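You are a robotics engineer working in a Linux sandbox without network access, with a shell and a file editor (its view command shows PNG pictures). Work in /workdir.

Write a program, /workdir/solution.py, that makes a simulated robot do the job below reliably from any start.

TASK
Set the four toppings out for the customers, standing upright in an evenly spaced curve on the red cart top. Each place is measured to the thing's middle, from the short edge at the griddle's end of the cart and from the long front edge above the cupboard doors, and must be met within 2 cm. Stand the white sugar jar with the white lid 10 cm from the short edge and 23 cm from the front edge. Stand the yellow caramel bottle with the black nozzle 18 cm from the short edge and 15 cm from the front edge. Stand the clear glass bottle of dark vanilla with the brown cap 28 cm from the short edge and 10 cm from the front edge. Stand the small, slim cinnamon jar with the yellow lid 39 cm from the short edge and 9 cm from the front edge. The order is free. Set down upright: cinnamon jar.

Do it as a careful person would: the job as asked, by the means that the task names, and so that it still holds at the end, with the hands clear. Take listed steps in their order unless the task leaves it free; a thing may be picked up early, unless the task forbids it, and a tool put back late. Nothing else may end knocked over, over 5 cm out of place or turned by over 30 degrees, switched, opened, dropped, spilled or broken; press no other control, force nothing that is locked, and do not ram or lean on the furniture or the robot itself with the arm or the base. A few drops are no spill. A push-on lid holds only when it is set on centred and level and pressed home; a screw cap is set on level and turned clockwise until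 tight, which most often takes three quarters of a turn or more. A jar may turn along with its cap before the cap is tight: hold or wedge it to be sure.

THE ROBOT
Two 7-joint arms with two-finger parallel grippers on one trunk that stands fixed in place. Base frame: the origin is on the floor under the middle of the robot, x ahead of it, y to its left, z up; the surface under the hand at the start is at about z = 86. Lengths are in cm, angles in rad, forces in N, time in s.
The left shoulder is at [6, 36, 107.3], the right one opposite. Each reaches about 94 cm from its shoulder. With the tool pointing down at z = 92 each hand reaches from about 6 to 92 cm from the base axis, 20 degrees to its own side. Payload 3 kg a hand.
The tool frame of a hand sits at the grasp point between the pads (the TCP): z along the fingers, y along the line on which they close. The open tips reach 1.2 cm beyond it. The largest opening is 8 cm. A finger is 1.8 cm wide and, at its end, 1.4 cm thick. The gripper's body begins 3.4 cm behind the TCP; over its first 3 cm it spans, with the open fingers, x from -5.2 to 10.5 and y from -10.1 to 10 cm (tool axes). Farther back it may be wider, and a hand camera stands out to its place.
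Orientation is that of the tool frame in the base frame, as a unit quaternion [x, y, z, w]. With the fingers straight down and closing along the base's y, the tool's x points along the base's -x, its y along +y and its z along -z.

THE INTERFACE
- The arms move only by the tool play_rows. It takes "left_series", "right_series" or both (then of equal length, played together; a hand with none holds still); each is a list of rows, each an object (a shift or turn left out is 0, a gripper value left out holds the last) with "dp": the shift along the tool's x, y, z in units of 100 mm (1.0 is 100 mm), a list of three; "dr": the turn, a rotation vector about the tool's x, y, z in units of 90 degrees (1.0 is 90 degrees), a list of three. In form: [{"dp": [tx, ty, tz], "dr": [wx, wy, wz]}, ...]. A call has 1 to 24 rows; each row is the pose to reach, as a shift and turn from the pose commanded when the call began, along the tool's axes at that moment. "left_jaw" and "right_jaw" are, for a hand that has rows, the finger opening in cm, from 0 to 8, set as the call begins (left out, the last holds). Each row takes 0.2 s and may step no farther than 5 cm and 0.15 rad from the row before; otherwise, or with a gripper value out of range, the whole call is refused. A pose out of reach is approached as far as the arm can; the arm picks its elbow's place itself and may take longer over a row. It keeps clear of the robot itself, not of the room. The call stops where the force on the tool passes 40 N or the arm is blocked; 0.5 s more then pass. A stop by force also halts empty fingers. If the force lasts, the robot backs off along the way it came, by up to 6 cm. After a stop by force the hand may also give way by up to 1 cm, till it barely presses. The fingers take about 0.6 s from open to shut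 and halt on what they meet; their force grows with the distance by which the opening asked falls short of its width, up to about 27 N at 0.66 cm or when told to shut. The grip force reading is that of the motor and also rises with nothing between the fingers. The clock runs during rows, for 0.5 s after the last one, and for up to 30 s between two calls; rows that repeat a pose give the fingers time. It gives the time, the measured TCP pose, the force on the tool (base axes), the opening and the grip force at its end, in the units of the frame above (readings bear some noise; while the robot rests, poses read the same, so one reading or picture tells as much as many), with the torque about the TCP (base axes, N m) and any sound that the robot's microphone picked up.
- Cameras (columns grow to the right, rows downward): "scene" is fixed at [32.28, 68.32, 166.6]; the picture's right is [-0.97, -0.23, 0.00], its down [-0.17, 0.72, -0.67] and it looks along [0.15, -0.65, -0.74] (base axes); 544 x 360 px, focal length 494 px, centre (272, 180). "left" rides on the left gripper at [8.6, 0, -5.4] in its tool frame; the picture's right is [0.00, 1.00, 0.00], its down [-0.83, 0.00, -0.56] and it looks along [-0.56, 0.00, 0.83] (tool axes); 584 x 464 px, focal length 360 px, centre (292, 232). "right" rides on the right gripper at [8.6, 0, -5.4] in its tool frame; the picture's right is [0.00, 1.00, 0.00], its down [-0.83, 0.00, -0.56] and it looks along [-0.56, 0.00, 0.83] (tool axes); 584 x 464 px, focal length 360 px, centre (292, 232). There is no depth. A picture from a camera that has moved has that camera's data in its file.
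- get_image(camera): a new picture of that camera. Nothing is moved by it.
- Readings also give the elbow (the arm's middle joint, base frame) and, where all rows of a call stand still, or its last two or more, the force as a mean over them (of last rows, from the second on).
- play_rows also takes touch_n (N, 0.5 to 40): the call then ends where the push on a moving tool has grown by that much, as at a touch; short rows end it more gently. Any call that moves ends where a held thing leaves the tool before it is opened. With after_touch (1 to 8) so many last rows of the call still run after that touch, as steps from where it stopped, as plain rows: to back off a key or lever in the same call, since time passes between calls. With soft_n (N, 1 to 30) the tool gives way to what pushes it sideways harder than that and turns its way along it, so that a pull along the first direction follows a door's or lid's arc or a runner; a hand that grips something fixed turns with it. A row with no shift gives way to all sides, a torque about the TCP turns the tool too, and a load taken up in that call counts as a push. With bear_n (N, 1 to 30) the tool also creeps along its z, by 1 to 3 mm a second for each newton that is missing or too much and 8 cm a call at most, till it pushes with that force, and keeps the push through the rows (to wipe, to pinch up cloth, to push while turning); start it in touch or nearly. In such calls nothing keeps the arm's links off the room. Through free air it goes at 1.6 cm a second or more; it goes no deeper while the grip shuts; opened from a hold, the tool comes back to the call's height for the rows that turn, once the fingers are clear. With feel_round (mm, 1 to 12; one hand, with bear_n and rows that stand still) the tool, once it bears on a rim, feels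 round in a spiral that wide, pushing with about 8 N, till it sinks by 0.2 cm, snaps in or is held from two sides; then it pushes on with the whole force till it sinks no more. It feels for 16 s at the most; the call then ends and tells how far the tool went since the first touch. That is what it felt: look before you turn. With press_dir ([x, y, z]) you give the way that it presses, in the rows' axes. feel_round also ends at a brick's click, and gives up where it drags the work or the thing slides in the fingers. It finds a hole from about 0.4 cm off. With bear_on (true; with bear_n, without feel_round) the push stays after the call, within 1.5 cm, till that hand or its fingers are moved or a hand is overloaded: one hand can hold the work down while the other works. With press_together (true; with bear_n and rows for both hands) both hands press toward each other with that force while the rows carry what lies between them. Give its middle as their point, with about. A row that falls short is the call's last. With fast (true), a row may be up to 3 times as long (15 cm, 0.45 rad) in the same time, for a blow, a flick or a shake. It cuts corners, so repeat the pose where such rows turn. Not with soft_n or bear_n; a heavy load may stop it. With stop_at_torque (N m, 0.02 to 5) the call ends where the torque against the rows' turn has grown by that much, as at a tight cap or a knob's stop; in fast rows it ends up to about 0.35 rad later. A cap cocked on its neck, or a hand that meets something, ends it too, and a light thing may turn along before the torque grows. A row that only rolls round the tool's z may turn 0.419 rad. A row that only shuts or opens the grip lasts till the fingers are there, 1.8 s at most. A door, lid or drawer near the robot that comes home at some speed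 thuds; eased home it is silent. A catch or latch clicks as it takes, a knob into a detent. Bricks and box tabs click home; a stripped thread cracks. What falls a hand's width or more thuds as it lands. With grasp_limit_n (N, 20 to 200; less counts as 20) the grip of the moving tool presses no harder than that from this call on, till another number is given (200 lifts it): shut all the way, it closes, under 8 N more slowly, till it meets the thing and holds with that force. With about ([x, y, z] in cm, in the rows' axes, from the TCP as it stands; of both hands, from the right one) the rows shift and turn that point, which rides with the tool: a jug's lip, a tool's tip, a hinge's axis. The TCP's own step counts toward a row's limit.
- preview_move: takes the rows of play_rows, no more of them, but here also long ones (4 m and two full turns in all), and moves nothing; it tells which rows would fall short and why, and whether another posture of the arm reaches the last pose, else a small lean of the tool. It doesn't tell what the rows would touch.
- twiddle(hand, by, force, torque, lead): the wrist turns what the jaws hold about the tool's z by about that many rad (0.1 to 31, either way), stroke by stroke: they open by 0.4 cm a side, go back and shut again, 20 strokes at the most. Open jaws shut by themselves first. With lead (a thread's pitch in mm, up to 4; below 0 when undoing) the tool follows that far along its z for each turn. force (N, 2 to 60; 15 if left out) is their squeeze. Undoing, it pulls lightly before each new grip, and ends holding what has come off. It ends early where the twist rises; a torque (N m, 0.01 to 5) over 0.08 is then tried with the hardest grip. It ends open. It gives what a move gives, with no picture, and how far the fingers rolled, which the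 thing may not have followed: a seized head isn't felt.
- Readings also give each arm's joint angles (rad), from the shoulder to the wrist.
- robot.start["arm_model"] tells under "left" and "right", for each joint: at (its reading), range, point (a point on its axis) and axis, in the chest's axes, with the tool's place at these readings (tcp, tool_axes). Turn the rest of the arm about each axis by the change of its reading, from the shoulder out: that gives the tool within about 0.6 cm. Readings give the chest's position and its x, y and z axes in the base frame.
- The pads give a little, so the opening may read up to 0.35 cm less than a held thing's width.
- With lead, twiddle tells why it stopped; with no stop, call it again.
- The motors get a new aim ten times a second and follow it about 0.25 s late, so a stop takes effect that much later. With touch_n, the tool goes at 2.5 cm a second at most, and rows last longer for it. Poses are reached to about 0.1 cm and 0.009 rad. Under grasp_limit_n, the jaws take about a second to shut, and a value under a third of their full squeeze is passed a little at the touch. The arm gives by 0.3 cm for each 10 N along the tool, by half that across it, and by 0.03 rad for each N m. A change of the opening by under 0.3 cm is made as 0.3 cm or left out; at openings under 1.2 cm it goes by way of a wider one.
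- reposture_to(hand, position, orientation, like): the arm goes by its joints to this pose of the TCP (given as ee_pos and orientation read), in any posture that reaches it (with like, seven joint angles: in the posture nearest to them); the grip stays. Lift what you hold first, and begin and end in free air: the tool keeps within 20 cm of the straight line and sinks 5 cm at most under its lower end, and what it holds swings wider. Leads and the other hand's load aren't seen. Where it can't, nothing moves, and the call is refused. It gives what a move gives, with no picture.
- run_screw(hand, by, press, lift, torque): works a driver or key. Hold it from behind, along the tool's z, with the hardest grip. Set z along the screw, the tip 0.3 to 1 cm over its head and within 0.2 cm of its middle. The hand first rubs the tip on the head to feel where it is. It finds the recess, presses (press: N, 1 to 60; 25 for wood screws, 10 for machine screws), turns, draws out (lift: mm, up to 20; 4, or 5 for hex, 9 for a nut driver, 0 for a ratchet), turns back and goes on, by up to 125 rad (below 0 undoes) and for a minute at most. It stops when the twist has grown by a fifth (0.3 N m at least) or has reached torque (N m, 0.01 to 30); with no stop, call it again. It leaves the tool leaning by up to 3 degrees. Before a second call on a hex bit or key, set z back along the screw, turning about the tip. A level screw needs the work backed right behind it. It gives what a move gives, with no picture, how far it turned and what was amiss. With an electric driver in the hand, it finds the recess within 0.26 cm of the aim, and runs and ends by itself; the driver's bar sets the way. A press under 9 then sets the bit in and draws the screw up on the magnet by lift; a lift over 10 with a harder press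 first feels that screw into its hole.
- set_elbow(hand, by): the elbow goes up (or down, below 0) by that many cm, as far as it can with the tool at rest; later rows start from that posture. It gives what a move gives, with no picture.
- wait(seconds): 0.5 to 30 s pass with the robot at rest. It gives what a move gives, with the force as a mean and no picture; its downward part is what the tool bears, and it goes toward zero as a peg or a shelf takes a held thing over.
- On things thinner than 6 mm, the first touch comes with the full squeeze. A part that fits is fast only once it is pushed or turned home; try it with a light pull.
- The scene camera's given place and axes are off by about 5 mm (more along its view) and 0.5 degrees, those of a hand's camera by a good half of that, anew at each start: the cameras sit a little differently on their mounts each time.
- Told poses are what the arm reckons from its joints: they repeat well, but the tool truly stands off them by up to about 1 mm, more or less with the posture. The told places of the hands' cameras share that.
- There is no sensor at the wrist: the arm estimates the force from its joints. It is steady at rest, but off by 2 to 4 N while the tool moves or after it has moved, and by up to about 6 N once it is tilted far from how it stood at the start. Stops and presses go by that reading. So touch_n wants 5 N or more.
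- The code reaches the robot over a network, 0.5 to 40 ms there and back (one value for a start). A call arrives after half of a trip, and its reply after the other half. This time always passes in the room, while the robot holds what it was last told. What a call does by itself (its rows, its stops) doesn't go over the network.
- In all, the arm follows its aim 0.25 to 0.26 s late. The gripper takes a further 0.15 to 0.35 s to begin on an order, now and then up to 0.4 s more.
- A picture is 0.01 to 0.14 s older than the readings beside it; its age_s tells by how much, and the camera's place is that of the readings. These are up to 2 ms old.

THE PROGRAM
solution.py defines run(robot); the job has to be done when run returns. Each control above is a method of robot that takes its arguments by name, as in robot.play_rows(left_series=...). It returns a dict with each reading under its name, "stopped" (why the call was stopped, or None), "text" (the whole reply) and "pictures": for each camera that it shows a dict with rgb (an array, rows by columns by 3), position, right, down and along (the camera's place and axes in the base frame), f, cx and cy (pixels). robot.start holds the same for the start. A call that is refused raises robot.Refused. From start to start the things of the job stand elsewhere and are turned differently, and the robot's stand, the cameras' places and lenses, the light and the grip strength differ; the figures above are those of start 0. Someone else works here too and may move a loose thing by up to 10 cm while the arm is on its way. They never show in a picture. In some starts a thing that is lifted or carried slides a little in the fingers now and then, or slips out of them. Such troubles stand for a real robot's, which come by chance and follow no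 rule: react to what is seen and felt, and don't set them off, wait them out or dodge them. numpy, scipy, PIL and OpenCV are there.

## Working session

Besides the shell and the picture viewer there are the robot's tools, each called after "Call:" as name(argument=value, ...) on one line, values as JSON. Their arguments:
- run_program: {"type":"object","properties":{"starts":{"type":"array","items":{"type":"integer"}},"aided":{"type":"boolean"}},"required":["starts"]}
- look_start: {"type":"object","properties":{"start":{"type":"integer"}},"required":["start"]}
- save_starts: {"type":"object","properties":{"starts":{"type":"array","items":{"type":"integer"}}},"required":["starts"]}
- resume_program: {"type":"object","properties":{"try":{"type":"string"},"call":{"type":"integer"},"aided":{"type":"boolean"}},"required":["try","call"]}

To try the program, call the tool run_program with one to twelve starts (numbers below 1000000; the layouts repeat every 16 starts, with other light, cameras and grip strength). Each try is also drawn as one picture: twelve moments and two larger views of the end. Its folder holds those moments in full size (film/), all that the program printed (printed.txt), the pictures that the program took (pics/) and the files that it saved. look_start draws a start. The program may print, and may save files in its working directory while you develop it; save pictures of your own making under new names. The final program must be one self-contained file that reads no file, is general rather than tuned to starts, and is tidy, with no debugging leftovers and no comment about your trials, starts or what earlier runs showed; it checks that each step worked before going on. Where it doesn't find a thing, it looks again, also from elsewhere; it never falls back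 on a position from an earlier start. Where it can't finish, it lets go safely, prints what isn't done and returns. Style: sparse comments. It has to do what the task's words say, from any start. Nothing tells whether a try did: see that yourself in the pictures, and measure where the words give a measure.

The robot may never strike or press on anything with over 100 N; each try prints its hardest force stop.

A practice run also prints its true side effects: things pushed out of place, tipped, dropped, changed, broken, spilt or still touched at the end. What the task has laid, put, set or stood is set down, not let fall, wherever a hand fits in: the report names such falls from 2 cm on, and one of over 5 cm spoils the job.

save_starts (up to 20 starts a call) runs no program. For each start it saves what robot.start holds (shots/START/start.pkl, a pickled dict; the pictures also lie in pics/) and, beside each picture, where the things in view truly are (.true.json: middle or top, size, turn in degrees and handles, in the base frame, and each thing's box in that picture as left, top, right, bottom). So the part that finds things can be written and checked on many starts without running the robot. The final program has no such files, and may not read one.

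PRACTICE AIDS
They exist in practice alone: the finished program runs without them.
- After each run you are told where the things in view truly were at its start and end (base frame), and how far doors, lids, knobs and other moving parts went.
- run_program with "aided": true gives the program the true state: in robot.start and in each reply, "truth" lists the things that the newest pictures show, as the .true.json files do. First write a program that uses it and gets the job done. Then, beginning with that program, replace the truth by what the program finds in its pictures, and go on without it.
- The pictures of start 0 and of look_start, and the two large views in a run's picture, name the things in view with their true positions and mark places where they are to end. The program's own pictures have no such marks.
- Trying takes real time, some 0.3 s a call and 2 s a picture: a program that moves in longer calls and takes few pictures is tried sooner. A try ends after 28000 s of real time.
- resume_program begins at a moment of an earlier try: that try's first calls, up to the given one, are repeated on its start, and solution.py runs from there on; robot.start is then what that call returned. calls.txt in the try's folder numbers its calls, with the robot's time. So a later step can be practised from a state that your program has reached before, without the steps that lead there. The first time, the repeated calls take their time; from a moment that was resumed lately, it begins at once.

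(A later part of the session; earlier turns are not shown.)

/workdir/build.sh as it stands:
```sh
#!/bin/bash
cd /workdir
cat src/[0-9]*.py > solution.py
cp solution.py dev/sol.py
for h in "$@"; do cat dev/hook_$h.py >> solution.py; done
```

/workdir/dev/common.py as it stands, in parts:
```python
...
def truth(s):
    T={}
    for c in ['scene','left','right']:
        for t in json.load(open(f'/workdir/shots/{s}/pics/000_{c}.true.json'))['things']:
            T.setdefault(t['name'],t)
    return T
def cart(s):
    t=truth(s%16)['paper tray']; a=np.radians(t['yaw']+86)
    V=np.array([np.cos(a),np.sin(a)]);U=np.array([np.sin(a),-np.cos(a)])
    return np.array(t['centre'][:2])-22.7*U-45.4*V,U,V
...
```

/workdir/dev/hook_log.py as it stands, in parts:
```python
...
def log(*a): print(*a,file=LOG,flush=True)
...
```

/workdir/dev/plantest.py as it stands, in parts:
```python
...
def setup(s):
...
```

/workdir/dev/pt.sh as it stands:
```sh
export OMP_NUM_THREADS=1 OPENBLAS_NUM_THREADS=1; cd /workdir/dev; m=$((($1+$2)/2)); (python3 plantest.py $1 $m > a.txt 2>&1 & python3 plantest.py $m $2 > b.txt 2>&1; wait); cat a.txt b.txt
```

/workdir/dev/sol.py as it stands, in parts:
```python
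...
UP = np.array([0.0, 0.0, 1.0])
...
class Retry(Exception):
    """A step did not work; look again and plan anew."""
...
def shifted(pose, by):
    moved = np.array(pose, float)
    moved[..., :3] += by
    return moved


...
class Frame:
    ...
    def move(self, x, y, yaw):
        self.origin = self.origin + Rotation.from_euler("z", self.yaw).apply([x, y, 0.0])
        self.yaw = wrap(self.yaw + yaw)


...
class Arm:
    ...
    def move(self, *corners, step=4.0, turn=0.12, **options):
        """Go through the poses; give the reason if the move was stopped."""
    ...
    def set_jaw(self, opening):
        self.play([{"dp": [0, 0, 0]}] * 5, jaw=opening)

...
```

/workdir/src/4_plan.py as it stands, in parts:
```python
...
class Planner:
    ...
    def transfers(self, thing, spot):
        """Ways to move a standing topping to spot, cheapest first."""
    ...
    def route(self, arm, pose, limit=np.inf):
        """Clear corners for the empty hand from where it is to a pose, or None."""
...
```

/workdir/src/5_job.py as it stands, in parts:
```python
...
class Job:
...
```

Call:
run_program(starts=[65,66,67,68,69,70])

```text
start 65: the program ran to its end; ended at 195 s after 123 calls; force stops 0; side effects: none; picture: runs/010_start65/film.png
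truly, at the start (base frame, cm): vanilla bottle middle [26.3, -67.5, 93.7], turned -175.0 degrees; caramel sauce bottle middle [47.1, -25.4, 92.1], turned 104.0 degrees; sugar jar middle [76.6, -28.5, 92.8], turned 21.0 degrees; cinnamon jar middle [36.7, -43.3, 91.0], turned 30.0 degrees; lid middle [36.7, -43.3, 95.4], turned 30.0 degrees; black nozzle cap middle [47.1, -25.4, 100.2], turned 104.0 degrees; paper tray middle [65.4, -39.7, 98.1], turned -86.0 degrees; paper tray middle [65.4, -39.7, 97.9], turned -86.0 degrees; paper tray middle [65.4, -39.7, 97.7], turned -86.0 degrees; paper tray middle [65.4, -39.7, 97.5], turned -86.0 degrees; paper tray middle [65.4, -39.7, 97.3], turned -86.0 degrees; paper tray middle [65.4, -39.7, 97.1], turned -86.0 degrees; ladle middle [51.3, -71.9, 104.6], turned -140.0 degrees; paper tray pack middle [65.4, -39.7, 94.0], turned -86.0 degrees; brown vanilla cap middle [26.3, -67.5, 100.9], turned -175.0 degrees; thermostat dial middle [45.7, -73.5, 93.3], turned to 0.0 degrees (shut 0.0, open 240.0)
truly, at the end (base frame, cm): vanilla bottle middle [29.4, -45.7, 93.7], turned -170.0 degrees; cart front strip top [32.0, -131.0, 86.0], turned -90.0 degrees; caramel sauce bottle middle [34.6, -35.6, 92.1], turned 105.0 degrees; sugar jar middle [42.5, -27.7, 92.8], turned 43.0 degrees; cinnamon jar middle [28.5, -56.4, 91.0], turned 61.0 degrees; brown vanilla cap middle [29.4, -45.7, 100.9], turned -170.0 degrees; lid middle [28.5, -56.4, 95.4], turned 61.0 degrees; black nozzle cap middle [34.6, -35.6, 100.2], turned 105.0 degrees; ladle middle [51.3, -71.9, 104.6], turned -140.0 degrees; thermostat dial middle [45.7, -73.5, 93.3], turned to 0.0 degrees (shut 0.0, open 240.0); white sugar lid middle [42.5, -27.7,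 99.4], turned 43.0 degrees
truly, parts that move: thermostat dial turns from 0 (shut) to 240 (open) degrees: 0 at the start, 0 to 0 on the way, 0 at the end; griddle power switch turns from -14 (shut) to 14 (open) degrees: -14 at the start, -14 to -14 on the way, -14 at the end
Done: the sugar jar stands 10.1 cm from the short edge and 22.9 cm from the front edge
Done: the caramel bottle stands 18.0 cm from the short edge and 15.1 cm from the front edge
Done: the vanilla bottle stands 28.1 cm from the short edge and 9.9 cm from the front edge
Done: the cinnamon jar stands 38.9 cm from the short edge and 8.9 cm from the front edge

start 66: the program ran to its end; ended at 191 s after 122 calls; force stops 0; side effects: none; picture: runs/010_start66/film.png
truly, at the start (base frame, cm): vanilla bottle middle [66.1, -27.5, 93.7], turned -78.0 degrees; cart front strip top [111.7, -66.5, 86.0], turned -45.0 degrees; caramel sauce bottle middle [50.8, 23.8, 92.1], turned -81.0 degrees; sugar jar middle [70.8, 37.5, 92.8], turned 66.0 degrees; cinnamon jar middle [57.2, 12.4, 91.0], turned -101.0 degrees; black nozzle cap middle [50.8, 23.8, 100.2], turned -81.0 degrees; brown vanilla cap middle [66.1, -27.5, 100.9], turned -78.0 degrees; lid middle [57.2, 12.4, 95.4], turned -101.0 degrees; ladle middle [83.6, -11.1, 104.6], turned -95.0 degrees; paper tray middle [70.8, 21.7, 98.1], turned -41.0 degrees; paper tray middle [70.8, 21.7, 97.9], turned -41.0 degrees; paper tray middle [70.8, 21.7, 97.7], turned -41.0 degrees; paper tray middle [70.8, 21.7, 97.5], turned -41.0 degrees; paper tray middle [70.8, 21.7, 97.3], turned -41.0 degrees; paper tray middle [70.8, 21.7, 97.1], turned -41.0 degrees; white sugar lid middle [70.8, 37.5, 99.4], turned 66.0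 degrees
truly, at the end (base frame, cm): vanilla bottle middle [49.8, -7.9, 93.7], turned -84.0 degrees; cart front strip top [111.7, -66.5, 86.0], turned -45.0 degrees; caramel sauce bottle middle [46.2, 2.7, 92.1], turned -30.0 degrees; sugar jar middle [46.2, 13.9, 92.8], turned 111.0 degrees; cinnamon jar middle [56.7, -16.4, 91.0], turned -152.0 degrees; white sugar lid middle [46.2, 13.9, 99.4], turned 111.0 degrees; brown vanilla cap middle [49.8, -7.9, 100.9], turned -84.0 degrees; lid middle [56.7, -16.4, 95.4], turned -152.0 degrees; black nozzle cap middle [46.2, 2.7, 100.2], turned -30.0 degrees; paper tray middle [70.8, 21.7, 98.1], turned -41.0 degrees; paper tray middle [70.8, 21.7, 97.9], turned -41.0 degrees; paper tray middle [70.8, 21.7, 97.7], turned -41.0 degrees; paper tray middle [70.8, 21.7, 97.5], turned -41.0 degrees; paper tray middle [70.8, 21.7, 97.3], turned -41.0 degrees; paper tray middle [70.8, 21.7, 97.1], turned -41.0 degrees
truly, parts that move: thermostat dial turns from 0 (shut) to 240 (open) degrees: 0 at the start, 0 to 0 on the way, 0 at the end; griddle power switch turns from -14 (shut) to 14 (open) degrees: -14 at the start, -14 to -14 on the way, -14 at the end
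Done: the sugar jar stands 10.2 cm from the short edge and 23.0 cm from the front edge
Done: the caramel bottle stands 18.0 cm from the short edge and 15.1 cm from the front edge
Done: the vanilla bottle stands 28.0 cm from the short edge and 10.0 cm from the front edge
Done: the cinnamon jar stands 38.9 cm from the short edge and 8.9 cm from the front edge

start 67: the program ran to its end; ended at 202 s after 124 calls; force stops 0; side effects: none; picture: runs/010_start67/film.png
truly, at the start (base frame, cm): vanilla bottle middle [68.0, -10.6, 93.7], turned -66.0 degrees; cart front strip top [122.4, -62.9, 86.0], turned -45.0 degrees; caramel sauce bottle middle [62.2, 29.4, 92.1], turned -14.0 degrees; sugar jar middle [81.4, 41.1, 92.8], turned 66.0 degrees; cinnamon jar middle [72.4, 11.5, 91.0], turned -127.0 degrees; brown vanilla cap middle [68.0, -10.6, 100.9], turned -66.0 degrees; black nozzle cap middle [62.2, 29.4, 100.2], turned -14.0 degrees; white sugar lid middle [81.4, 41.1, 99.4], turned 66.0 degrees; paper tray middle [81.4, 25.3, 98.1], turned -41.0 degrees; paper tray middle [81.4, 25.3, 97.9], turned -41.0 degrees; paper tray middle [81.4, 25.3, 97.7], turned -41.0 degrees; paper tray middle [81.4, 25.3, 97.5], turned -41.0 degrees; lid middle [72.4, 11.5, 95.4], turned -127.0 degrees; paper tray middle [81.4, 25.3, 97.3], turned -41.0 degrees; paper tray middle [81.4, 25.3, 97.1], turned -41.0 degrees; ladle middle [94.2, -7.5, 104.6], turned -95.0 degrees
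truly, at the end (base frame, cm): vanilla bottle middle [59.9, -4.2, 93.7], turned -58.0 degrees; cart front strip top [122.4, -62.9, 86.0], turned -45.0 degrees; caramel sauce bottle middle [56.5, 6.0, 92.1], turned 97.0 degrees; sugar jar middle [56.6, 17.6, 92.8], turned 102.0 degrees; cinnamon jar middle [67.3, -13.0, 91.0], turned 128.0 degrees; white sugar lid middle [56.6, 17.6, 99.4], turned 102.0 degrees; brown vanilla cap middle [59.9, -4.2, 100.9], turned -58.0 degrees
truly, parts that move: thermostat dial turns from 0 (shut) to 240 (open) degrees: 0 at the start, 0 to 0 on the way, 0 at the end; griddle power switch turns from -14 (shut) to 14 (open) degrees: -14 at the start, -14 to -14 on the way, -14 at the end
Done: the sugar jar stands 9.9 cm from the short edge and 23.0 cm from the front edge
Done: the caramel bottle stands 18.0 cm from the short edge and 14.8 cm from the front edge
Done: the vanilla bottle stands 27.9 cm from the short edge and 10.0 cm from the front edge
Done: the cinnamon jar stands 39.4 cm from the short edge and 9.0 cm from the front edge

start 68: the program ran to its end; ended at 231 s after 130 calls; force stops 0; side effects: none; picture: runs/010_start68/film.png
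truly, at the start (base frame, cm): vanilla bottle middle [28.4, -10.1, 93.7], turned 166.0 degrees; cart front strip top [37.0, -91.0, 86.0], turned -90.0 degrees; caramel sauce bottle middle [54.5, 16.4, 92.1], turned -92.0 degrees; sugar jar middle [81.6, 11.5, 92.8], turned 21.0 degrees; cinnamon jar middle [44.5, -3.2, 91.0], turned -149.0 degrees; ladle middle [56.3, -32.0, 104.6], turned -140.0 degrees; black nozzle cap middle [54.5, 16.4, 100.2], turned -92.0 degrees; thermostat dial middle [50.7, -33.5, 93.3], turned to 0.0 degrees (shut 0.0, open 240.0); lid middle [44.5, -3.2, 95.4], turned -149.0 degrees; paper tray middle [70.4, 0.3, 98.1], turned -86.0 degrees; paper tray middle [70.4, 0.3, 97.9], turned -86.0 degrees; paper tray middle [70.4, 0.3, 97.7], turned -86.0 degrees; paper tray middle [70.4, 0.3, 97.5], turned -86.0 degrees; paper tray middle [70.4, 0.3, 97.3], turned -86.0 degrees; paper tray middle [70.4, 0.3, 97.1], turned -86.0 degrees; brown vanilla cap middle [28.4, -10.1, 100.9], turned 166.0 degrees
truly, at the end (base frame, cm): vanilla bottle middle [34.4, -5.8, 93.7], turned 174.0 degrees; cart front strip top [37.0, -91.0, 86.0], turned -90.0 degrees; caramel sauce bottle middle [39.4, 4.4, 92.1], turned -9.0 degrees; sugar jar middle [47.5, 12.1, 92.8], turned 54.0 degrees; cinnamon jar middle [33.4, -16.9, 91.0], turned -139.0 degrees; ladle middle [56.3, -32.0, 104.6], turned -140.0 degrees; white sugar lid middle [47.5, 12.1, 99.4], turned 54.0 degrees; lid middle [33.4, -16.9, 95.4], turned -139.0 degrees; thermostat dial middle [50.7, -33.5, 93.3], turned to 0.0 degrees (shut 0.0, open 240.0); black nozzle cap middle [39.4, 4.4, 100.2], turned -9.0 degrees; brown vanilla cap middle [34.4, -5.8, 100.9], turned 174.0 degrees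; griddle power switch middle [51.4, -45.0, 93.4], turned to -14.0 degrees (shut -14.0, open 14.0)
truly, parts that move: thermostat dial turns from 0 (shut) to 240 (open) degrees: 0 at the start, 0 to 0 on the way, 0 at the end; griddle power switch turns from -14 (shut) to 14 (open) degrees: -14 at the start, -14 to -14 on the way, -14 at the end
Done: the sugar jar stands 10.1 cm from the short edge and 23.2 cm from the front edge
Done: the caramel bottle stands 18.0 cm from the short edge and 15.1 cm from the front edge
Done: the vanilla bottle stands 28.0 cm from the short edge and 10.1 cm from the front edge
Done: the cinnamon jar stands 39.1 cm from the short edge and 9.0 cm from the front edge

start 69: the program ran to its end; ended at 193 s after 121 calls; force stops 0; side effects: none; picture: runs/010_start69/film.png
truly, at the start (base frame, cm): vanilla bottle middle [76.8, -24.7, 93.7], turned 75.0 degrees; caramel sauce bottle middle [64.0, 26.3, 92.1], turned 83.0 degrees; sugar jar middle [81.4, 41.1, 92.8], turned 66.0 degrees; cinnamon jar middle [63.6, 4.6, 91.0], turned 42.0 degrees; brown vanilla cap middle [76.8, -24.7, 100.9], turned 75.0 degrees; black nozzle cap middle [64.0, 26.3, 100.2], turned 83.0 degrees; lid middle [63.6, 4.6, 95.4], turned 42.0 degrees; ladle middle [94.2, -7.5, 104.6], turned -95.0 degrees; thermostat dial middle [91.4, -12.5, 93.3], turned to 0.0 degrees (shut 0.0, open 240.0); paper tray middle [81.4, 25.3, 98.1], turned -41.0 degrees; paper tray middle [81.4, 25.3, 97.9], turned -41.0 degrees; griddle power switch middle [100.0, -20.1, 93.4], turned to -14.0 degrees (shut -14.0, open 14.0); paper tray middle [81.4, 25.3, 97.7], turned -41.0 degrees; paper tray middle [81.4, 25.3, 97.5], turned -41.0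 degrees; paper tray middle [81.4, 25.3, 97.3], turned -41.0 degrees; paper tray middle [81.4, 25.3, 97.1], turned -41.0 degrees
truly, at the end (base frame, cm): vanilla bottle middle [60.2, -4.4, 93.7], turned 81.0 degrees; cart front strip top [122.4, -62.9, 86.0], turned -45.0 degrees; caramel sauce bottle middle [56.6, 6.3, 92.1], turned 46.0 degrees; sugar jar middle [56.8, 17.5, 92.8], turned 102.0 degrees; cinnamon jar middle [67.2, -12.8, 91.0], turned 32.0 degrees; white sugar lid middle [56.8, 17.5, 99.4], turned 102.0 degrees; brown vanilla cap middle [60.2, -4.4, 100.9], turned 81.0 degrees
truly, parts that move: thermostat dial turns from 0 (shut) to 240 (open) degrees: 0 at the start, 0 to 0 on the way, 0 at the end; griddle power switch turns from -14 (shut) to 14 (open) degrees: -14 at the start, -14 to -14 on the way, -14 at the end
Done: the sugar jar stands 10.3 cm from the short edge and 23.1 cm from the front edge
Done: the caramel bottle stands 17.8 cm from the short edge and 15.1 cm from the front edge
Done: the vanilla bottle stands 28.0 cm from the short edge and 10.0 cm from the front edge
Done: the cinnamon jar stands 39.1 cm from the short edge and 9.0 cm from the front edge

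start 70: the program ran to its end; ended at 201 s after 123 calls; force stops 0; side effects: none; picture: runs/010_start70/film.png
truly, at the start (base frame, cm): vanilla bottle middle [75.8, 5.4, 93.7], turned -153.0 degrees; caramel sauce bottle middle [66.5, 29.0, 92.1], turned -129.0 degrees; sugar jar middle [84.9, 44.6, 92.8], turned 66.0 degrees; cinnamon jar middle [70.8, 14.7, 91.0], turned -176.0 degrees; black nozzle cap middle [66.5, 29.0, 100.2], turned -129.0 degrees; brown vanilla cap middle [75.8, 5.4, 100.9], turned -153.0 degrees; lid middle [70.8, 14.7, 95.4], turned -176.0 degrees; paper tray middle [84.9, 28.8, 98.1], turned -41.0 degrees; white sugar lid middle [84.9, 44.6, 99.4], turned 66.0 degrees; paper tray middle [84.9, 28.8, 97.9], turned -41.0 degrees; paper tray middle [84.9, 28.8, 97.7], turned -41.0 degrees; paper tray middle [84.9, 28.8, 97.5], turned -41.0 degrees; paper tray middle [84.9, 28.8, 97.3], turned -41.0 degrees; paper tray middle [84.9, 28.8, 97.1], turned -41.0 degrees; paper tray pack middle [84.9, 28.8, 94.0], turned -41.0 degrees; paper tray pack middle [84.9, 28.8, 88.7], turned -41.0 degrees
truly, at the end (base frame, cm): vanilla bottle middle [64.0, -0.8, 93.7], turned 168.0 degrees; cart front strip top [125.9, -59.3, 86.0], turned -45.0 degrees; caramel sauce bottle middle [60.4, 10.0, 92.1], turned -148.0 degrees; sugar jar middle [60.5, 21.0, 92.8], turned -136.0 degrees; cinnamon jar middle [70.9, -9.2, 91.0], turned -162.0 degrees; white sugar lid middle [60.5, 21.0, 99.4], turned -136.0 degrees
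truly, parts that move: thermostat dial turns from 0 (shut) to 240 (open) degrees: 0 at the start, 0 to 0 on the way, 0 at the end; griddle power switch turns from -14 (shut) to 14 (open) degrees: -14 at the start, -14 to -14 on the way, -14 at the end
Done: the sugar jar stands 10.2 cm from the short edge and 23.0 cm from the front edge
Done: the caramel bottle stands 18.1 cm from the short edge and 15.1 cm from the front edge
Done: the vanilla bottle stands 28.1 cm from the short edge and 10.2 cm from the front edge
Done: the cinnamon jar stands 39.0 cm from the short edge and 8.9 cm from the front edge
```

View /workdir/runs/010_start68/film.png

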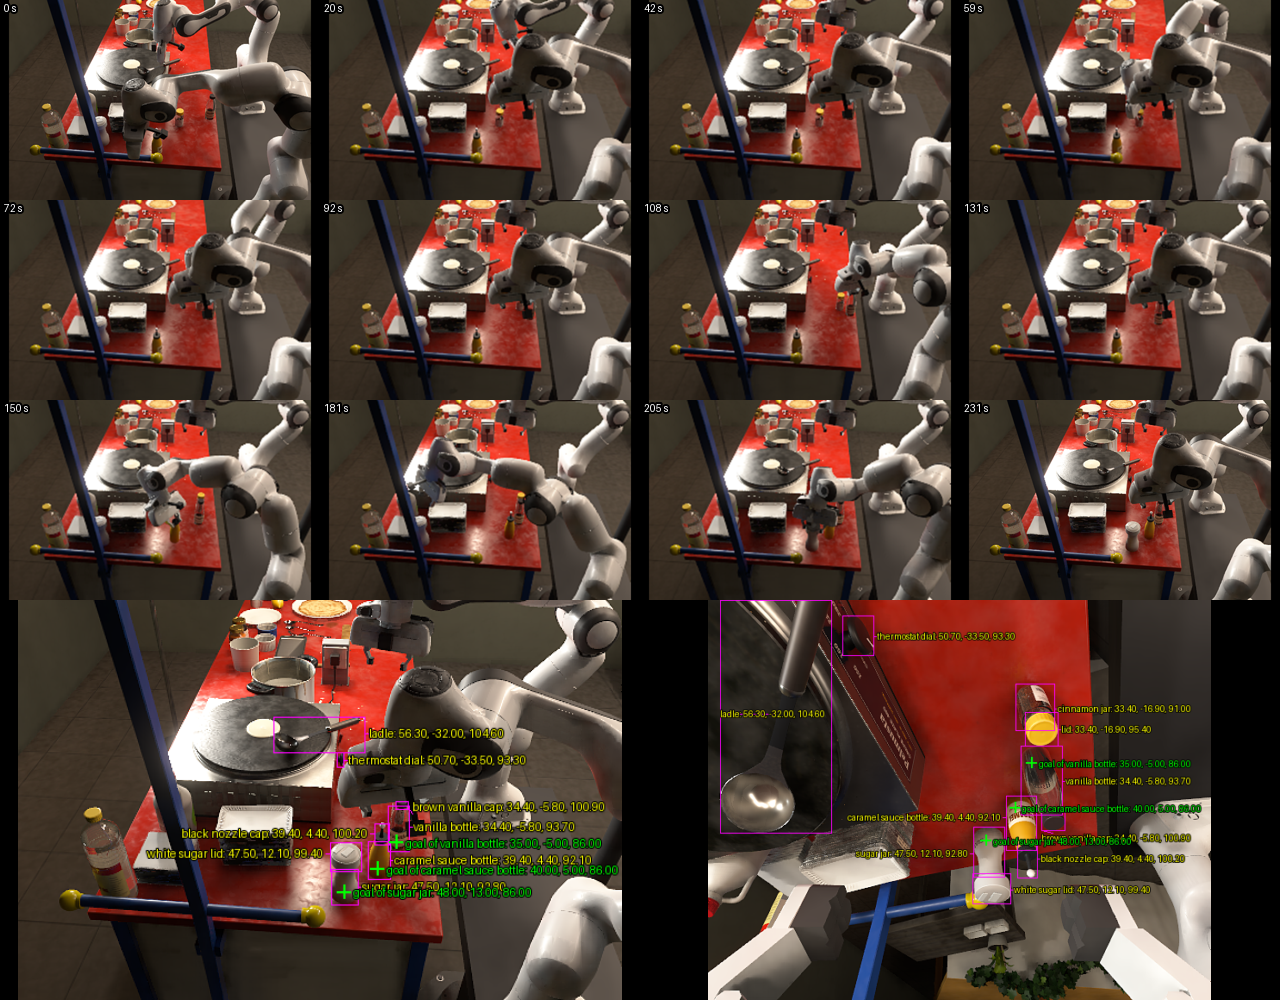

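```bash
cd /workdir; cd dev; python3 sum.py 010; python3 -c "
from common import *
for s in (2,3,4): 
    T=truth(s); print([ (k,T[k]) for k in T if 'cart' in k])"
```

```text
65 F(-0.0,0.1,-0.2) v5 |cin r5 miss2van |car r3 miss2van |sug r4 miss2van |van r5 {'cin': 0.69, 'car': 0.52, 'sug': 0.61, 'van': 0.54} emax0.0
66 F(0.1,0.2,-0.1) v5 |cin r3 |van r3 |car l4 |sug l6 {'cin': 0.62, 'van': 0.55, 'car': 0.52, 'sug': 0.73} emax0.0
67 F(0.1,-0.1,-0.3) v5 |van r1 |car l4 |sug l6 |cin r14 {'van': 0.58, 'car': 0.51, 'sug': 0.79, 'cin': 0.61} emax0.0
68 !['left hand out of reach, approached as far as the arm can: row 16 (row 16: the arm is str F(0.1,-0.1,-0.1) v5 |cin r6 miss2sug |van l2 miss2sug |car l3 miss2sug |sug l6 {'cin': 0.61, 'van': 0.5, 'car': 0.47, 'sug': 0.73} emax0.0
69 F(0.0,0.0,-0.1) v5 |cin l2 |van r3 |car r3 |sug l6 {'cin': 0.63, 'van': 0.54, 'car': 0.5, 'sug': 0.76} emax0.0
70 F(0.2,0.1,-0.0) v5 |cin l5 |van l3 |car l3 |sug l8 {'cin': 0.56, 'van': 0.47, 'car': 0.46, 'sug': 0.8} emax0.0
[('cart front strip', {'name': 'cart front strip', 'top': [111.7, -66.4, 86.0], 'size': [220.0, 24.0], 'yaw': -45.0})]
[]
[]
```

```bash
cd /workdir && time bash dev/pt.sh 16 64
```

```text
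16 [van@33,15] | van r c2 r4.4 t0 | car l c3 c3.4 t-45 | cin l c7 p2.6 t0 | sug l c6 r1.8 t-24 5s
17 [van@54,13] | cin r c4 c5.5 t-15 | car r c2 p3.9 t-45 | sug r c4 r1.8 t0 | van r c5 p3.7 t-15 4s
18 [cin@21,24] | cin r c2 c4.7 t0 | van r c3 r3.2 t0 | car r c4 p3.2 t-45 | sug l c6 r1.8 t-24 7s
19 [van@44,12] | van r c1 p10.9 t0 | car r c4 p3.2 t-45 | sug l c6 r1.8 t-24 | cin l c12 p1.2 t-15 H4 7s
20 [cin@21,19] | cin r c6 d2.8 t-30 | van l c2 r3.4 t0 | car l c3 r3.3 t-45 | sug l c6 r1.8 t-24 8s
21 [car@6,26] | cin r c2 c5.1 t0 | car r c3 r2.7 t48 | van r c3 r3.3 t15 | sug l c6 r1.8 t-24 4s
22 [cin@24,30] | car r c3 p3.7 t48 | van r c3 r2.4 t15 | sug l c7 r1.8 t-24 | cin l c10 p1.6 t-15 H4 6s
23 [sug@10,52] | cin r c1 p6.0 t0 | car l c3 p3.2 t-45 | van r c4 r3.2 t30 | sug l c6 p3.4 t0 7s
24 [car@16,30] | cin r c4 p2.1 t0 | van r c3 r3.3 t15 | car r c3 r3.7 t-45 | sug l c6 r1.9 t-24 5s
25 [van@57,11] | cin r c2 p7.3 t15 | van r c2 r3.9 t15 | car r c3 p4.2 t-45 | sug l c8 r1.8 t-35 7s
26 [cin@25,22] | van r c1 r6.7 t0 | cin r c7 c2.3 t0 H4 | car l c3 p3.2 t-45 | sug l c6 r1.8 t-24 8s
27 [sug@5,64] | cin l c3 p3.5 t0 | car l c3 p3.2 t-45 | van r c3 r3.3 t0 | NOPLAN ['sugar jar'] 3s
28 [van@45,14] | van r c1 p9.2 t0 | cin r c7 c2.8 t-15 H4 | car r c4 p3.2 t-45 | sug l c6 r1.8 t-24 8s
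29 [cin@21,22] | van r c1 r9.5 t0 | cin r c6 c2.4 t0 H4 | car l c3 p4.0 t-45 | sug l c6 r1.8 t-24 7s
30 [sug@7,57] | van-ASIDE r c1 c9.2 t0 | cin r c2 c5.0 t0 | car l c2 r3.5 t-45 | van r c3 r3.2 t0 | sug l c8 r2.3 t-45 7s
31 [van@65,14] | cin r c2 p4.1 t15 | car l c3 p3.7 t-45 | sug l c6 r1.8 t-24 | van r c13 c1.3 t30 8s
32 [cin@24,18] | van-ASIDE r c4 c3.9 t-15 | cin l c2 c6.6 t15 | car l c2 r3.6 t-45 | van r c5 p3.9 t-15 | sug l c6 r1.8 t-24 9s
33 [cin@20,10] | cin r c5 d4.0 t-45 | car r c2 p3.9 t-45 | sug r c4 r1.8 t0 | van r c5 r2.7 t-30 4s
34 [sug@10,50] | cin r c3 p3.5 t15 | van r c3 r3.2 t0 | car r c4 p3.2 t-45 | sug l c4 r3.5 t0 7s
35 [sug@7,51] | van r c1 p12.3 t0 | car r c4 p3.2 t-45 | sug l c5 p3.0 t12 | cin l c12 p1.2 t-15 H4 7s
36 [car@12,29] | cin r c6 d2.8 t-30 | van l c2 r3.4 t0 | car l c3 p4.3 t-45 | sug l c6 r1.8 t-24 4s
37 [sug@11,52] | cin r c2 c5.1 t0 | van r c3 r3.3 t0 | car r c3 p4.1 t-45 | sug l c6 p2.6 t0 7s
38 [sug@9,47] | cin l c5 p2.1 t15 | van r c3 r2.4 t15 | car r c4 p3.8 t-45 | sug l c3 p3.3 t0 6s
39 [cin@22,17] | cin r c1 p7.9 t0 | car l c3 p3.2 t-45 | van r c4 r3.2 t30 | sug l c6 r1.8 t-24 5s
40 [van@67,12] | cin r c2 p4.7 t15 | car r c3 p3.5 t48 | van r c6 r2.6 t15 | sug l c6 r1.9 t-24 7s
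41 [van@54,7] | cin r c2 c4.8 t15 | van r c3 r3.2 t15 | car r c3 p4.2 t-45 | sug l c8 r1.8 t-35 7s
42 [sug@12,52] | cin r c5 r3.3 t30 | van r c2 r3.3 t0 | car l c3 p3.2 t-45 | sug l c7 r1.6 t0 6s
43 [van@56,13] | cin l c3 p3.5 t0 | car l c3 p3.2 t-45 | van r c4 p3.2 t0 | sug l c7 r1.8 t-24 6s
44 [van@35,21] | cin r c3 p3.8 t15 | van r c2 r3.3 t0 | car r c4 p3.2 t-45 | sug l c6 r1.8 t-24 6s
45 [cin@20,21] | van r c1 d8.4 t0 | cin r c6 c3.3 t-15 H4 | car l c3 p4.0 t-45 | sug l c6 r1.8 t-24 8s
46 [van@51,11] | cin l c2 c5.4 t15 | car l c2 r3.5 t-45 | van r c3 r3.2 t0 | sug l c6 r1.8 t-24 4s
47 [sug@6,57] | cin r c2 p4.1 t15 | van r c3 r3.9 t15 | car r c3 p4.3 t-45 | sug l c12 c1.8 t-45 6s
48 [sug@8,51] | van r c2 r6.7 t0 | car l c3 c3.4 t-45 | sug l c4 p3.2 t0 | cin l c7 p2.6 t0 5s
49 [sug@8,51] | cin r c4 c4.5 t-30 | car r c2 p3.9 t-45 | sug r c4 p3.3 t0 | van r c5 r2.7 t-30 4s
50 [cin@26,26] | cin r c2 p4.0 t15 | van r c3 r3.2 t0 | car r c4 p3.2 t-45 | sug l c6 r1.8 t-24 7s
51 [car@3,39] | van r c1 p12.3 t0 | car l c6 r0.9 t-45 H4 | sug l c6 r1.8 t-24 | cin l c12 p1.2 t-15 H4 7s
52 [cin@22,14] | cin r c5 r3.4 t-45 | van l c2 r3.4 t0 | car l c3 r3.3 t-45 | sug l c6 r1.8 t-24 8s
53 [cin@27,12] | cin r c2 c5.1 t0 | van r c3 r3.3 t0 | car r c3 p4.1 t-45 | sug l c6 r1.8 t-24 7s
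54 [car@6,30] | cin r c4 p3.7 t30 | van r c3 r2.4 t15 | car l c4 r2.3 t-45 | sug l c7 r1.8 t-24 6s
55 [cin@31,19] | cin r c2 p4.5 t15 | car l c3 p3.2 t-45 | van r c4 r3.2 t30 | sug l c6 r1.8 t-24 6s
56 [car@11,27] | cin r c2 p3.8 t0 | car r c2 p5.7 t48 | van r c3 r3.3 t15 | sug l c6 r1.9 t-24 4s
57 [sug@11,52] | cin r c2 c6.6 t15 | van r c3 r3.1 t15 | car r c3 p4.2 t-45 | sug l c8 p1.7 t-35 7s
58 [van@43,16] | cin r c4 r3.4 t30 | van r c2 r3.4 t15 | car l c3 p3.2 t-45 | sug l c6 r1.8 t-24 7s
59 [cin@26,22] | cin l c2 p5.8 t15 | car l c3 p3.2 t-45 | van r c3 r3.3 t0 | sug l c7 r1.8 t-24 6s
60 [sug@4,50] | van r c1 p8.7 t0 | cin r c7 c2.8 t-15 H4 | car r c4 p3.2 t-45 | sug l c10 r1.2 t35 9s
61 [car@15,29] | van r c1 r10.4 t0 | car r c3 d4.8 t-45 | sug l c6 r1.8 t-24 | cin r c7 c2.5 t-15 H4 5s
62 [car@11,21] | van-ASIDE r c1 c9.2 t0 | cin r c2 c5.0 t0 | car l c2 p6.9 t-45 | van r c3 r3.2 t0 | sug l c6 r1.8 t-24 7s
63 [car@12,40] | cin r c2 p4.1 t15 | van r c3 r3.9 t15 | sug l c13 r1.1 t-24 H4 | car l c34 p0.3 t-55 H19 6s
real	2m42.548s
user	5m16.751s
sys	0m2.755s
```

```bash
cd /workdir/dev && cat > pmap.py <<'E'
from plantest import *
which=sys.argv[1]
spots={'s':[(4,48),(4,52),(4,56),(4,60),(4,63),(7,60),(7,63),(7,66),(13,58),(17,58.2),(21,58.2),(13,47)],
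       'c':[(3,30),(3,36),(3,42),(7,42),(11,42),(14,42),(14,36),(7,46),(13,46),(18,33)],
       'n':[(15,34),(20,33),(26,33),(31,33),(32,28),(31.5,38),(37,24)],
       'v':[(32,29),(38,24),(46,24),(54,21),(60,21),(66,21),(62,16),(70,16),(70,5)]}[which]
print('   ',*[f'{str(p):>11}' for p in spots])
for s in map(int,sys.argv[2].split(',')):
    arms,things,P=setup(s);t=things['scvn'.index(which)];out=[]
    for o in things:
        if o is not things[0]: o.foot=np.r_[o.goal,0]
    for p in spots:
        t.foot=np.r_[p,0.];w=P.transfers(t,t.goal)
        out.append(f'{w[0].arm.name[0]}{w[0].cost:.0f} t{np.degrees(w[0].grasp[4]):.0f} H{w[0].route[0,2]-w[0].grasp[2]:.0f}' if w else '-')
    print(f'{s:3d}',*[f'{o:>11}' for o in out],cart(s)[0].round(0),flush=True)
E
export OMP_NUM_THREADS=1 OPENBLAS_NUM_THREADS=1; for w in s c; do (python3 pmap.py $w 0,1,2,3,4,6 > a.txt 2>&1 & python3 pmap.py $w 7,8,9,11,12,15 > b.txt 2>&1; wait); cat a.txt; tail -n +2 b.txt; done
```

```text
        (4, 48)     (4, 52)     (4, 56)     (4, 60)     (4, 63)     (7, 60)     (7, 63)     (7, 66)    (13, 58)  (17, 58.2)  (21, 58.2)    (13, 47)
  0   l7 t12 H3  r14 t35 H4  l24 t24 H3  l16 t24 H3 l15 t-45 H3 l10 t-45 H4 l15 t-45 H4 l16 t-45 H4    l8 t0 H4 l14 t-12 H19 l16 t12 H19    l7 t0 H3 [20. 28.]
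  1   r8 t12 H3  r11 t35 H4  r16 t35 H4 r16 t-45 H3 r22 t-45 H3 r11 t-45 H4 r14 t-45 H4  r18 t35 H4    r6 t0 H3  r14 t0 H19  r14 t0 H19    r7 t0 H3 [ 20. -17.]
  2   l7 t12 H3  l12 t35 H3  l25 t24 H3 l18 t-45 H3 l20 t-45 H3 l10 t-45 H4 l14 t-45 H4 l17 t-45 H8  l8 t-12 H3 l14 t-12 H19 l15 t12 H19    l7 t0 H3 [23.  6.]
  3   l7 t12 H3  l13 t35 H4  l26 t24 H3           -           - l17 t-45 H4           -           -  l9 t-24 H4 l16 t-35 H3           -    l6 t0 H3 [33.  9.]
  4   l7 t12 H3  l12 t35 H3  l24 t35 H4           -           - l12 t-45 H4 l19 t-45 H4 l31 t-45 H4  l9 t-35 H3 l15 t-24 H3 l18 t-35 H19    l7 t0 H3 [25. 23.]
  6   l7 t12 H3  l12 t35 H3  l28 t24 H3           -           - l21 t-35 H4           -           -  l9 t-24 H4 l18 t-24 H3           -    l6 t0 H3 [37. 13.]
  7   l7 t12 H3  l12 t35 H3  l25 t24 H3           -           - l11 t-45 H4 l19 t-35 H4 l23 t-45 H4  l8 t-12 H4 l15 t-24 H3 l17 t-24 H19    l6 t0 H3 [30.  6.]
  8   l7 t12 H3  l12 t35 H3  l25 t24 H3           -           - l11 t-45 H4 l19 t-35 H4 l23 t-45 H4  l8 t-12 H4 l15 t-24 H3 l17 t-24 H19    l6 t0 H3 [30.  6.]
  9   l7 t12 H3  l13 t35 H3           -           -           -           -           -           -  l9 t-24 H4 l19 t-35 H3           -    l7 t0 H3 [37.  6.]
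 11   l7 t12 H3  l14 t24 H3           -           -           -           -           -           -  l9 t-24 H3 l16 t-35 H3           -    l7 t0 H3 [30. 28.]
 12   l7 t12 H3  l12 t35 H3  l25 t24 H3 l18 t-45 H3 l20 t-45 H3 l10 t-45 H4 l14 t-45 H4 l17 t-45 H8  l8 t-24 H3 l14 t-12 H19 l15 t12 H19    l7 t0 H3 [23.  6.]
 15   l7 t12 H3  l12 t35 H3  l24 t35 H3 l22 t-45 H3 l23 t-35 H4 l11 t-45 H4 l16 t-45 H4 l17 t-45 H4  l8 t-24 H4 l14 t-12 H19 l16 t12 H19    l6 t0 H3 [26.  2.]
        (3, 30)     (3, 36)     (3, 42)     (7, 42)    (11, 42)    (14, 42)    (14, 36)     (7, 46)    (13, 46)    (18, 33)
  0  l7 t-45 H3  l6 t-45 H3  l7 t-45 H4  l5 t-45 H3  l4 t-45 H3 l12 t-45 H4  l8 t-45 H3  l8 t-45 H4 l10 t-45 H3 l12 t-45 H4 [20. 28.]
  1  r7 t-45 H3  r6 t-45 H3  l8 t-45 H3  l4 t-45 H3  r4 t-45 H3 r12 t-45 H4  r8 t-45 H3  l5 t-45 H3 r13 t-45 H3  l8 t-45 H4 [ 20. -17.]
  2  l7 t-45 H3  l6 t-45 H3  l7 t-45 H4  r6 t-45 H3  l8 t-45 H3  l19 t48 H4 r12 t-55 H4  l6 t-45 H3  l17 t48 H4 r10 t-45 H4 [23.  6.]
  3  l7 t-45 H3  l6 t-45 H3  l8 t-45 H4  l5 t-45 H3  l7 t-45 H3  l18 t48 H4 l11 t-45 H4  l5 t-45 H3  l14 t48 H4  r9 t-45 H4 [33.  9.]
  4  l7 t-45 H3  l6 t-45 H3  l7 t-45 H3  l5 t-45 H3  l4 t-45 H3 l11 t-45 H4  l8 t-45 H3  l8 t-45 H3 l10 t-45 H3 l10 t-45 H4 [25. 23.]
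  6  l8 t-45 H3  l6 t-45 H3  l8 t-45 H4  l5 t-45 H3  l8 t-45 H3  l18 t48 H4 l11 t-45 H4  l5 t-45 H3  l13 t48 H4  r9 t-45 H4 [37. 13.]
  7  l7 t-45 H3  l7 t-45 H3  l7 t-45 H4  l5 t-45 H3  l7 t-45 H3  l20 t48 H4 l12 t-45 H4  l6 t-45 H3  l16 t48 H4  r9 t-45 H4 [30.  6.]
  8  l7 t-45 H3  l7 t-45 H3  l8 t-45 H4  l5 t-45 H3  l7 t-45 H3  l20 t48 H4 l12 t-45 H4  l6 t-45 H3  l16 t48 H4  r9 t-45 H4 [30.  6.]
  9  l9 t-45 H3  l6 t-45 H3  l8 t-45 H3  l4 t-45 H3  l6 t-45 H3  l19 t48 H4 l13 t-55 H4  l5 t-45 H3  l15 t48 H4  l8 t-45 H4 [37.  6.]
 11  l6 t-45 H3  l6 t-45 H3  l7 t-45 H3  l4 t-45 H3  l4 t-45 H3 l12 t-45 H4  l8 t-45 H3  l8 t-45 H4 l10 t-45 H3 l10 t-45 H4 [30. 28.]
 12  l7 t-45 H3  l6 t-45 H3  l7 t-45 H4  r6 t-45 H3  l8 t-45 H3  l19 t48 H4 r12 t-55 H4  l6 t-45 H3  l17 t48 H4 l10 t-45 H4 [23.  6.]
 15  l7 t-45 H3  l7 t-45 H3  l7 t-45 H4  r5 t-55 H3  l7 t-45 H3  l18 t48 H4 r11 t-55 H4  l5 t-45 H3           -  l9 t-45 H4 [26.  2.]
```

```bash
cd /workdir && cat > dev/hook_knock.py <<'E'

KNOCKED=set()
_carry=Job.carry
def carry(j,way):
    _carry(j,way)
    t,arm=way.thing,way.arm
    if t.name in KNOCKED or np.linalg.norm(way.place[:2]-t.goal)>1: return
    KNOCKED.add(t.name)
    p=way.place.copy();sg=1 if p[4]<-0.3 else -1;d=-sg*np.array([np.cos(p[3]),np.sin(p[3]),0]);a=0.62
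    M=np.array({'s':(10,27,0),'ca':(17,17,0),'v':(29,14,0),'ci':(41,13,0)}[t.name[:2] if t.name[0]=='c' else t.name[0]],float)
    foot=M-d*t.height/2;q=p.copy();q[:3]=foot+p[2]*(d*np.sin(a)+UP*np.cos(a))+(t.radius*np.sin(a)+0.1)*UP;q[4]+=sg*a
    log('KNOCK',t.name,q,d)
    arm.move(shifted(q,2*UP),q,step=1.5,turn=0.06);arm.set_jaw(8);arm.move(shifted(arm.pose,8*UP))
    raise Retry('knock')
Job.carry=carry
MAX_ROUNDS=14
E
./build.sh log knock
```

```text
(no output)
```

Call:
run_program(starts=[71,75], aided=true)

```text
start 71: the program ran to its end; ended at 52 s after 31 calls; force stops 0; side effects: none; picture: runs/011_start71/film.png
truly, at the start (base frame, cm): vanilla bottle middle [82.4, -29.0, 93.7], turned 41.0 degrees; caramel sauce bottle middle [56.1, 22.0, 92.1], turned 17.0 degrees; sugar jar middle [77.8, 37.6, 92.8], turned 66.0 degrees; cinnamon jar middle [62.4, 1.3, 91.0], turned -71.0 degrees; black nozzle cap middle [56.1, 22.0, 100.2], turned 17.0 degrees; paper tray middle [77.8, 21.7, 98.1], turned -41.0 degrees; paper tray middle [77.8, 21.7, 97.9], turned -41.0 degrees; paper tray middle [77.8, 21.7, 97.7], turned -41.0 degrees; paper tray middle [77.8, 21.7, 97.5], turned -41.0 degrees; paper tray middle [77.8, 21.7, 97.3], turned -41.0 degrees; paper tray middle [77.8, 21.7, 97.1], turned -41.0 degrees; paper tray pack middle [77.8, 21.7, 94.0], turned -41.0 degrees; lid middle [62.4, 1.3, 95.4], turned -71.0 degrees; white sugar lid middle [77.8, 37.6, 99.4], turned 66.0 degrees; paper tray pack middle [77.8, 21.7, 88.7], turned -41.0 degrees; paper napkin middle [89.0, 41.5, 91.7], its own corners [[80.4, 41.6, 91.7], [88.8, 32.9, 91.7], [97.5, 41.3, 91.7], [89.1, 50.0, 91.7]], 100% lying open
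truly, at the end (base frame, cm): vanilla bottle middle [82.4, -29.0, 93.7], turned 41.0 degrees; cart front strip top [118.8, -66.4, 86.0], turned -45.0 degrees; caramel sauce bottle middle [56.1, 22.0, 92.1], turned 17.0 degrees; sugar jar middle [77.8, 37.6, 92.8], turned 66.0 degrees; cinnamon jar middle [62.4, 1.3, 91.0], turned -71.0 degrees; lid middle [62.4, 1.3, 95.4], turned -71.0 degrees; black nozzle cap middle [56.1, 22.0, 100.2], turned 17.0 degrees; paper tray middle [77.8, 21.7, 98.1], turned -41.0 degrees; paper tray middle [77.8, 21.7, 97.9], turned -41.0 degrees; paper tray middle [77.8, 21.7, 97.7], turned -41.0 degrees; paper tray middle [77.8, 21.7, 97.5], turned -41.0 degrees; paper tray middle [77.8, 21.7, 97.3], turned -41.0 degrees; paper tray middle [77.8, 21.7, 97.1], turned -41.0 degrees; paper tray pack middle [77.8, 21.7, 94.0], turned -41.0 degrees; paper tray pack middle [77.8, 21.7, 88.7], turned -41.0 degrees; ladle middle [90.7, -11.0, 104.6], turned -95.0 degrees
truly, parts that move: thermostat dial turns from 0 (shut) to 240 (open) degrees: 0 at the start, 0 to 0 on the way, 0 at the end
solution.py:393: RuntimeWarning: invalid value encountered in divide
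  weight = (np.abs(cos) < 1) * min(h1 - h0, 3.5) / 3 * out / np.hypot(out, up - h)
t], soft)
                 ~~~~~^^^^^^^^^^^^^^^^^^^^^^^^^^^^^^^^^^^^^^^^^^^
  File "solution.py", line 425, in match
    aligned = view.alignment(points, outline[..., 4:] @ basis, soft)
  File "solution.py", line 283, in alignment
    edges = self.sample(self.soft_edges if soft else self.edges, points)
  File "solution.py", line 277, in sample
    return cv2.remap(image, np.float32(u).clip(-9, 9999), np.float32(v).clip(-9, 9999), cv2.INTER_LINEAR)
           ~~~~~~~~~^^^^^^^^^^^^^^^^^^^^^^^^^^^^^^^^^^^^^^^^^^^^^^^^^^^^^^^^^^^^^^^^^^^^^^^^^^^^^^^^^^^^^
cv2.error: OpenCV(4.12.0) /io/opencv/modules/imgproc/src/imgwarp.cpp:1703: error: (-215:Assertion failed) !_map1.empty() in function 'remap'

start 75: the program ran to its end; ended at 171 s after 91 calls; force stops 0; side effects: caramel bottle tipped; cinnamon tipped; picture: runs/011_start75/film.png
truly, at the start (base frame, cm): vanilla bottle middle [41.9, -24.4, 93.7], turned 0.0 degrees; caramel sauce bottle middle [60.4, 19.3, 92.1], turned -156.0 degrees; sugar jar middle [86.6, 16.5, 92.8], turned 21.0 degrees; cinnamon jar middle [54.7, 5.9, 91.0], turned 21.0 degrees; ladle middle [61.3, -27.0, 104.6], turned -140.0 degrees; black nozzle cap middle [60.4, 19.3, 100.2], turned -156.0 degrees; thermostat dial middle [55.7, -28.5, 93.3], turned to 0.0 degrees (shut 0.0, open 240.0); brown vanilla cap middle [41.9, -24.4, 100.9], turned 0.0 degrees; lid middle [54.7, 5.9, 95.4], turned 21.0 degrees; crepe griddle middle [78.6, -28.5, 94.2], turned -90.0 degrees; griddle power switch middle [56.4, -40.0, 93.4], turned to -14.0 degrees (shut -14.0, open 14.0); paper tray middle [75.4, 5.3, 98.1], turned -86.0 degrees;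 paper tray middle [75.4, 5.3, 97.9], turned -86.0 degrees; paper tray middle [75.4, 5.3, 97.7], turned -86.0 degrees; paper tray middle [75.4, 5.3, 97.5], turned -86.0 degrees; paper tray middle [75.4, 5.3, 97.3], turned -86.0 degrees
truly, at the end (base frame, cm): vanilla bottle middle [41.9, -24.4, 93.7], turned 0.0 degrees; caramel sauce bottle middle [47.7, 11.0, 88.4], turned 131.0 degrees; sugar jar middle [86.6, 16.5, 92.8], turned 21.0 degrees; cinnamon jar middle [43.6, -15.1, 88.2], turned 34.0 degrees; black nozzle cap middle [41.5, 5.7, 88.4], turned 131.0 degrees; lid middle [46.1, -18.8, 88.2], turned 34.0 degrees; brown vanilla cap middle [41.9, -24.4, 100.9], turned 0.0 degrees; ladle middle [61.3, -27.0, 104.6], turned -140.0 degrees; paper tray pack middle [75.4, 5.3, 94.0], turned -86.0 degrees; paper tray pack middle [75.4, 5.3, 88.7], turned -86.0 degrees; paper tray middle [75.4, 5.3, 97.1], turned -86.0 degrees; paper tray middle [75.4, 5.3, 97.3], turned -86.0 degrees; paper tray middle [75.4, 5.3, 97.5], turned -86.0 degrees; paper tray middle [75.4, 5.3, 97.7], turned -86.0 degrees; paper tray middle [75.4, 5.3, 97.9], turned -86.0 degrees; paper tray middle [75.4, 5.3, 98.1], turned -86.0 degrees
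truly, parts that move: thermostat dial turns from 0 (shut) to 240 (open) degrees: 0 at the start, 0 to 0 on the way, 0 at the end; griddle power switch turns from -14 (shut) to 14 (open) degrees: -14 at the start, -14 to -14 on the way, -14 at the end
Looking again: knock
Looking again: knock
eet[part], axes[part], soft)
                 ~~~~~^^^^^^^^^^^^^^^^^^^^^^^^^^^^^^^^^^^^^^^^^^^
  File "solution.py", line 431, in match
    hue = np.take_along_axis(view.sample(view.colours, points), surface[..., 4:].astype(int), 2)[..., 0]
                             ~~~~~~~~~~~^^^^^^^^^^^^^^^^^^^^^^
  File "solution.py", line 277, in sample
    return cv2.remap(image, np.float32(u).clip(-9, 9999), np.float32(v).clip(-9, 9999), cv2.INTER_LINEAR)
           ~~~~~~~~~^^^^^^^^^^^^^^^^^^^^^^^^^^^^^^^^^^^^^^^^^^^^^^^^^^^^^^^^^^^^^^^^^^^^^^^^^^^^^^^^^^^^^
cv2.error: OpenCV(4.12.0) /io/opencv/modules/imgproc/src/imgwarp.cpp:1703: error: (-215:Assertion failed) !_map1.empty() in function 'remap'
```

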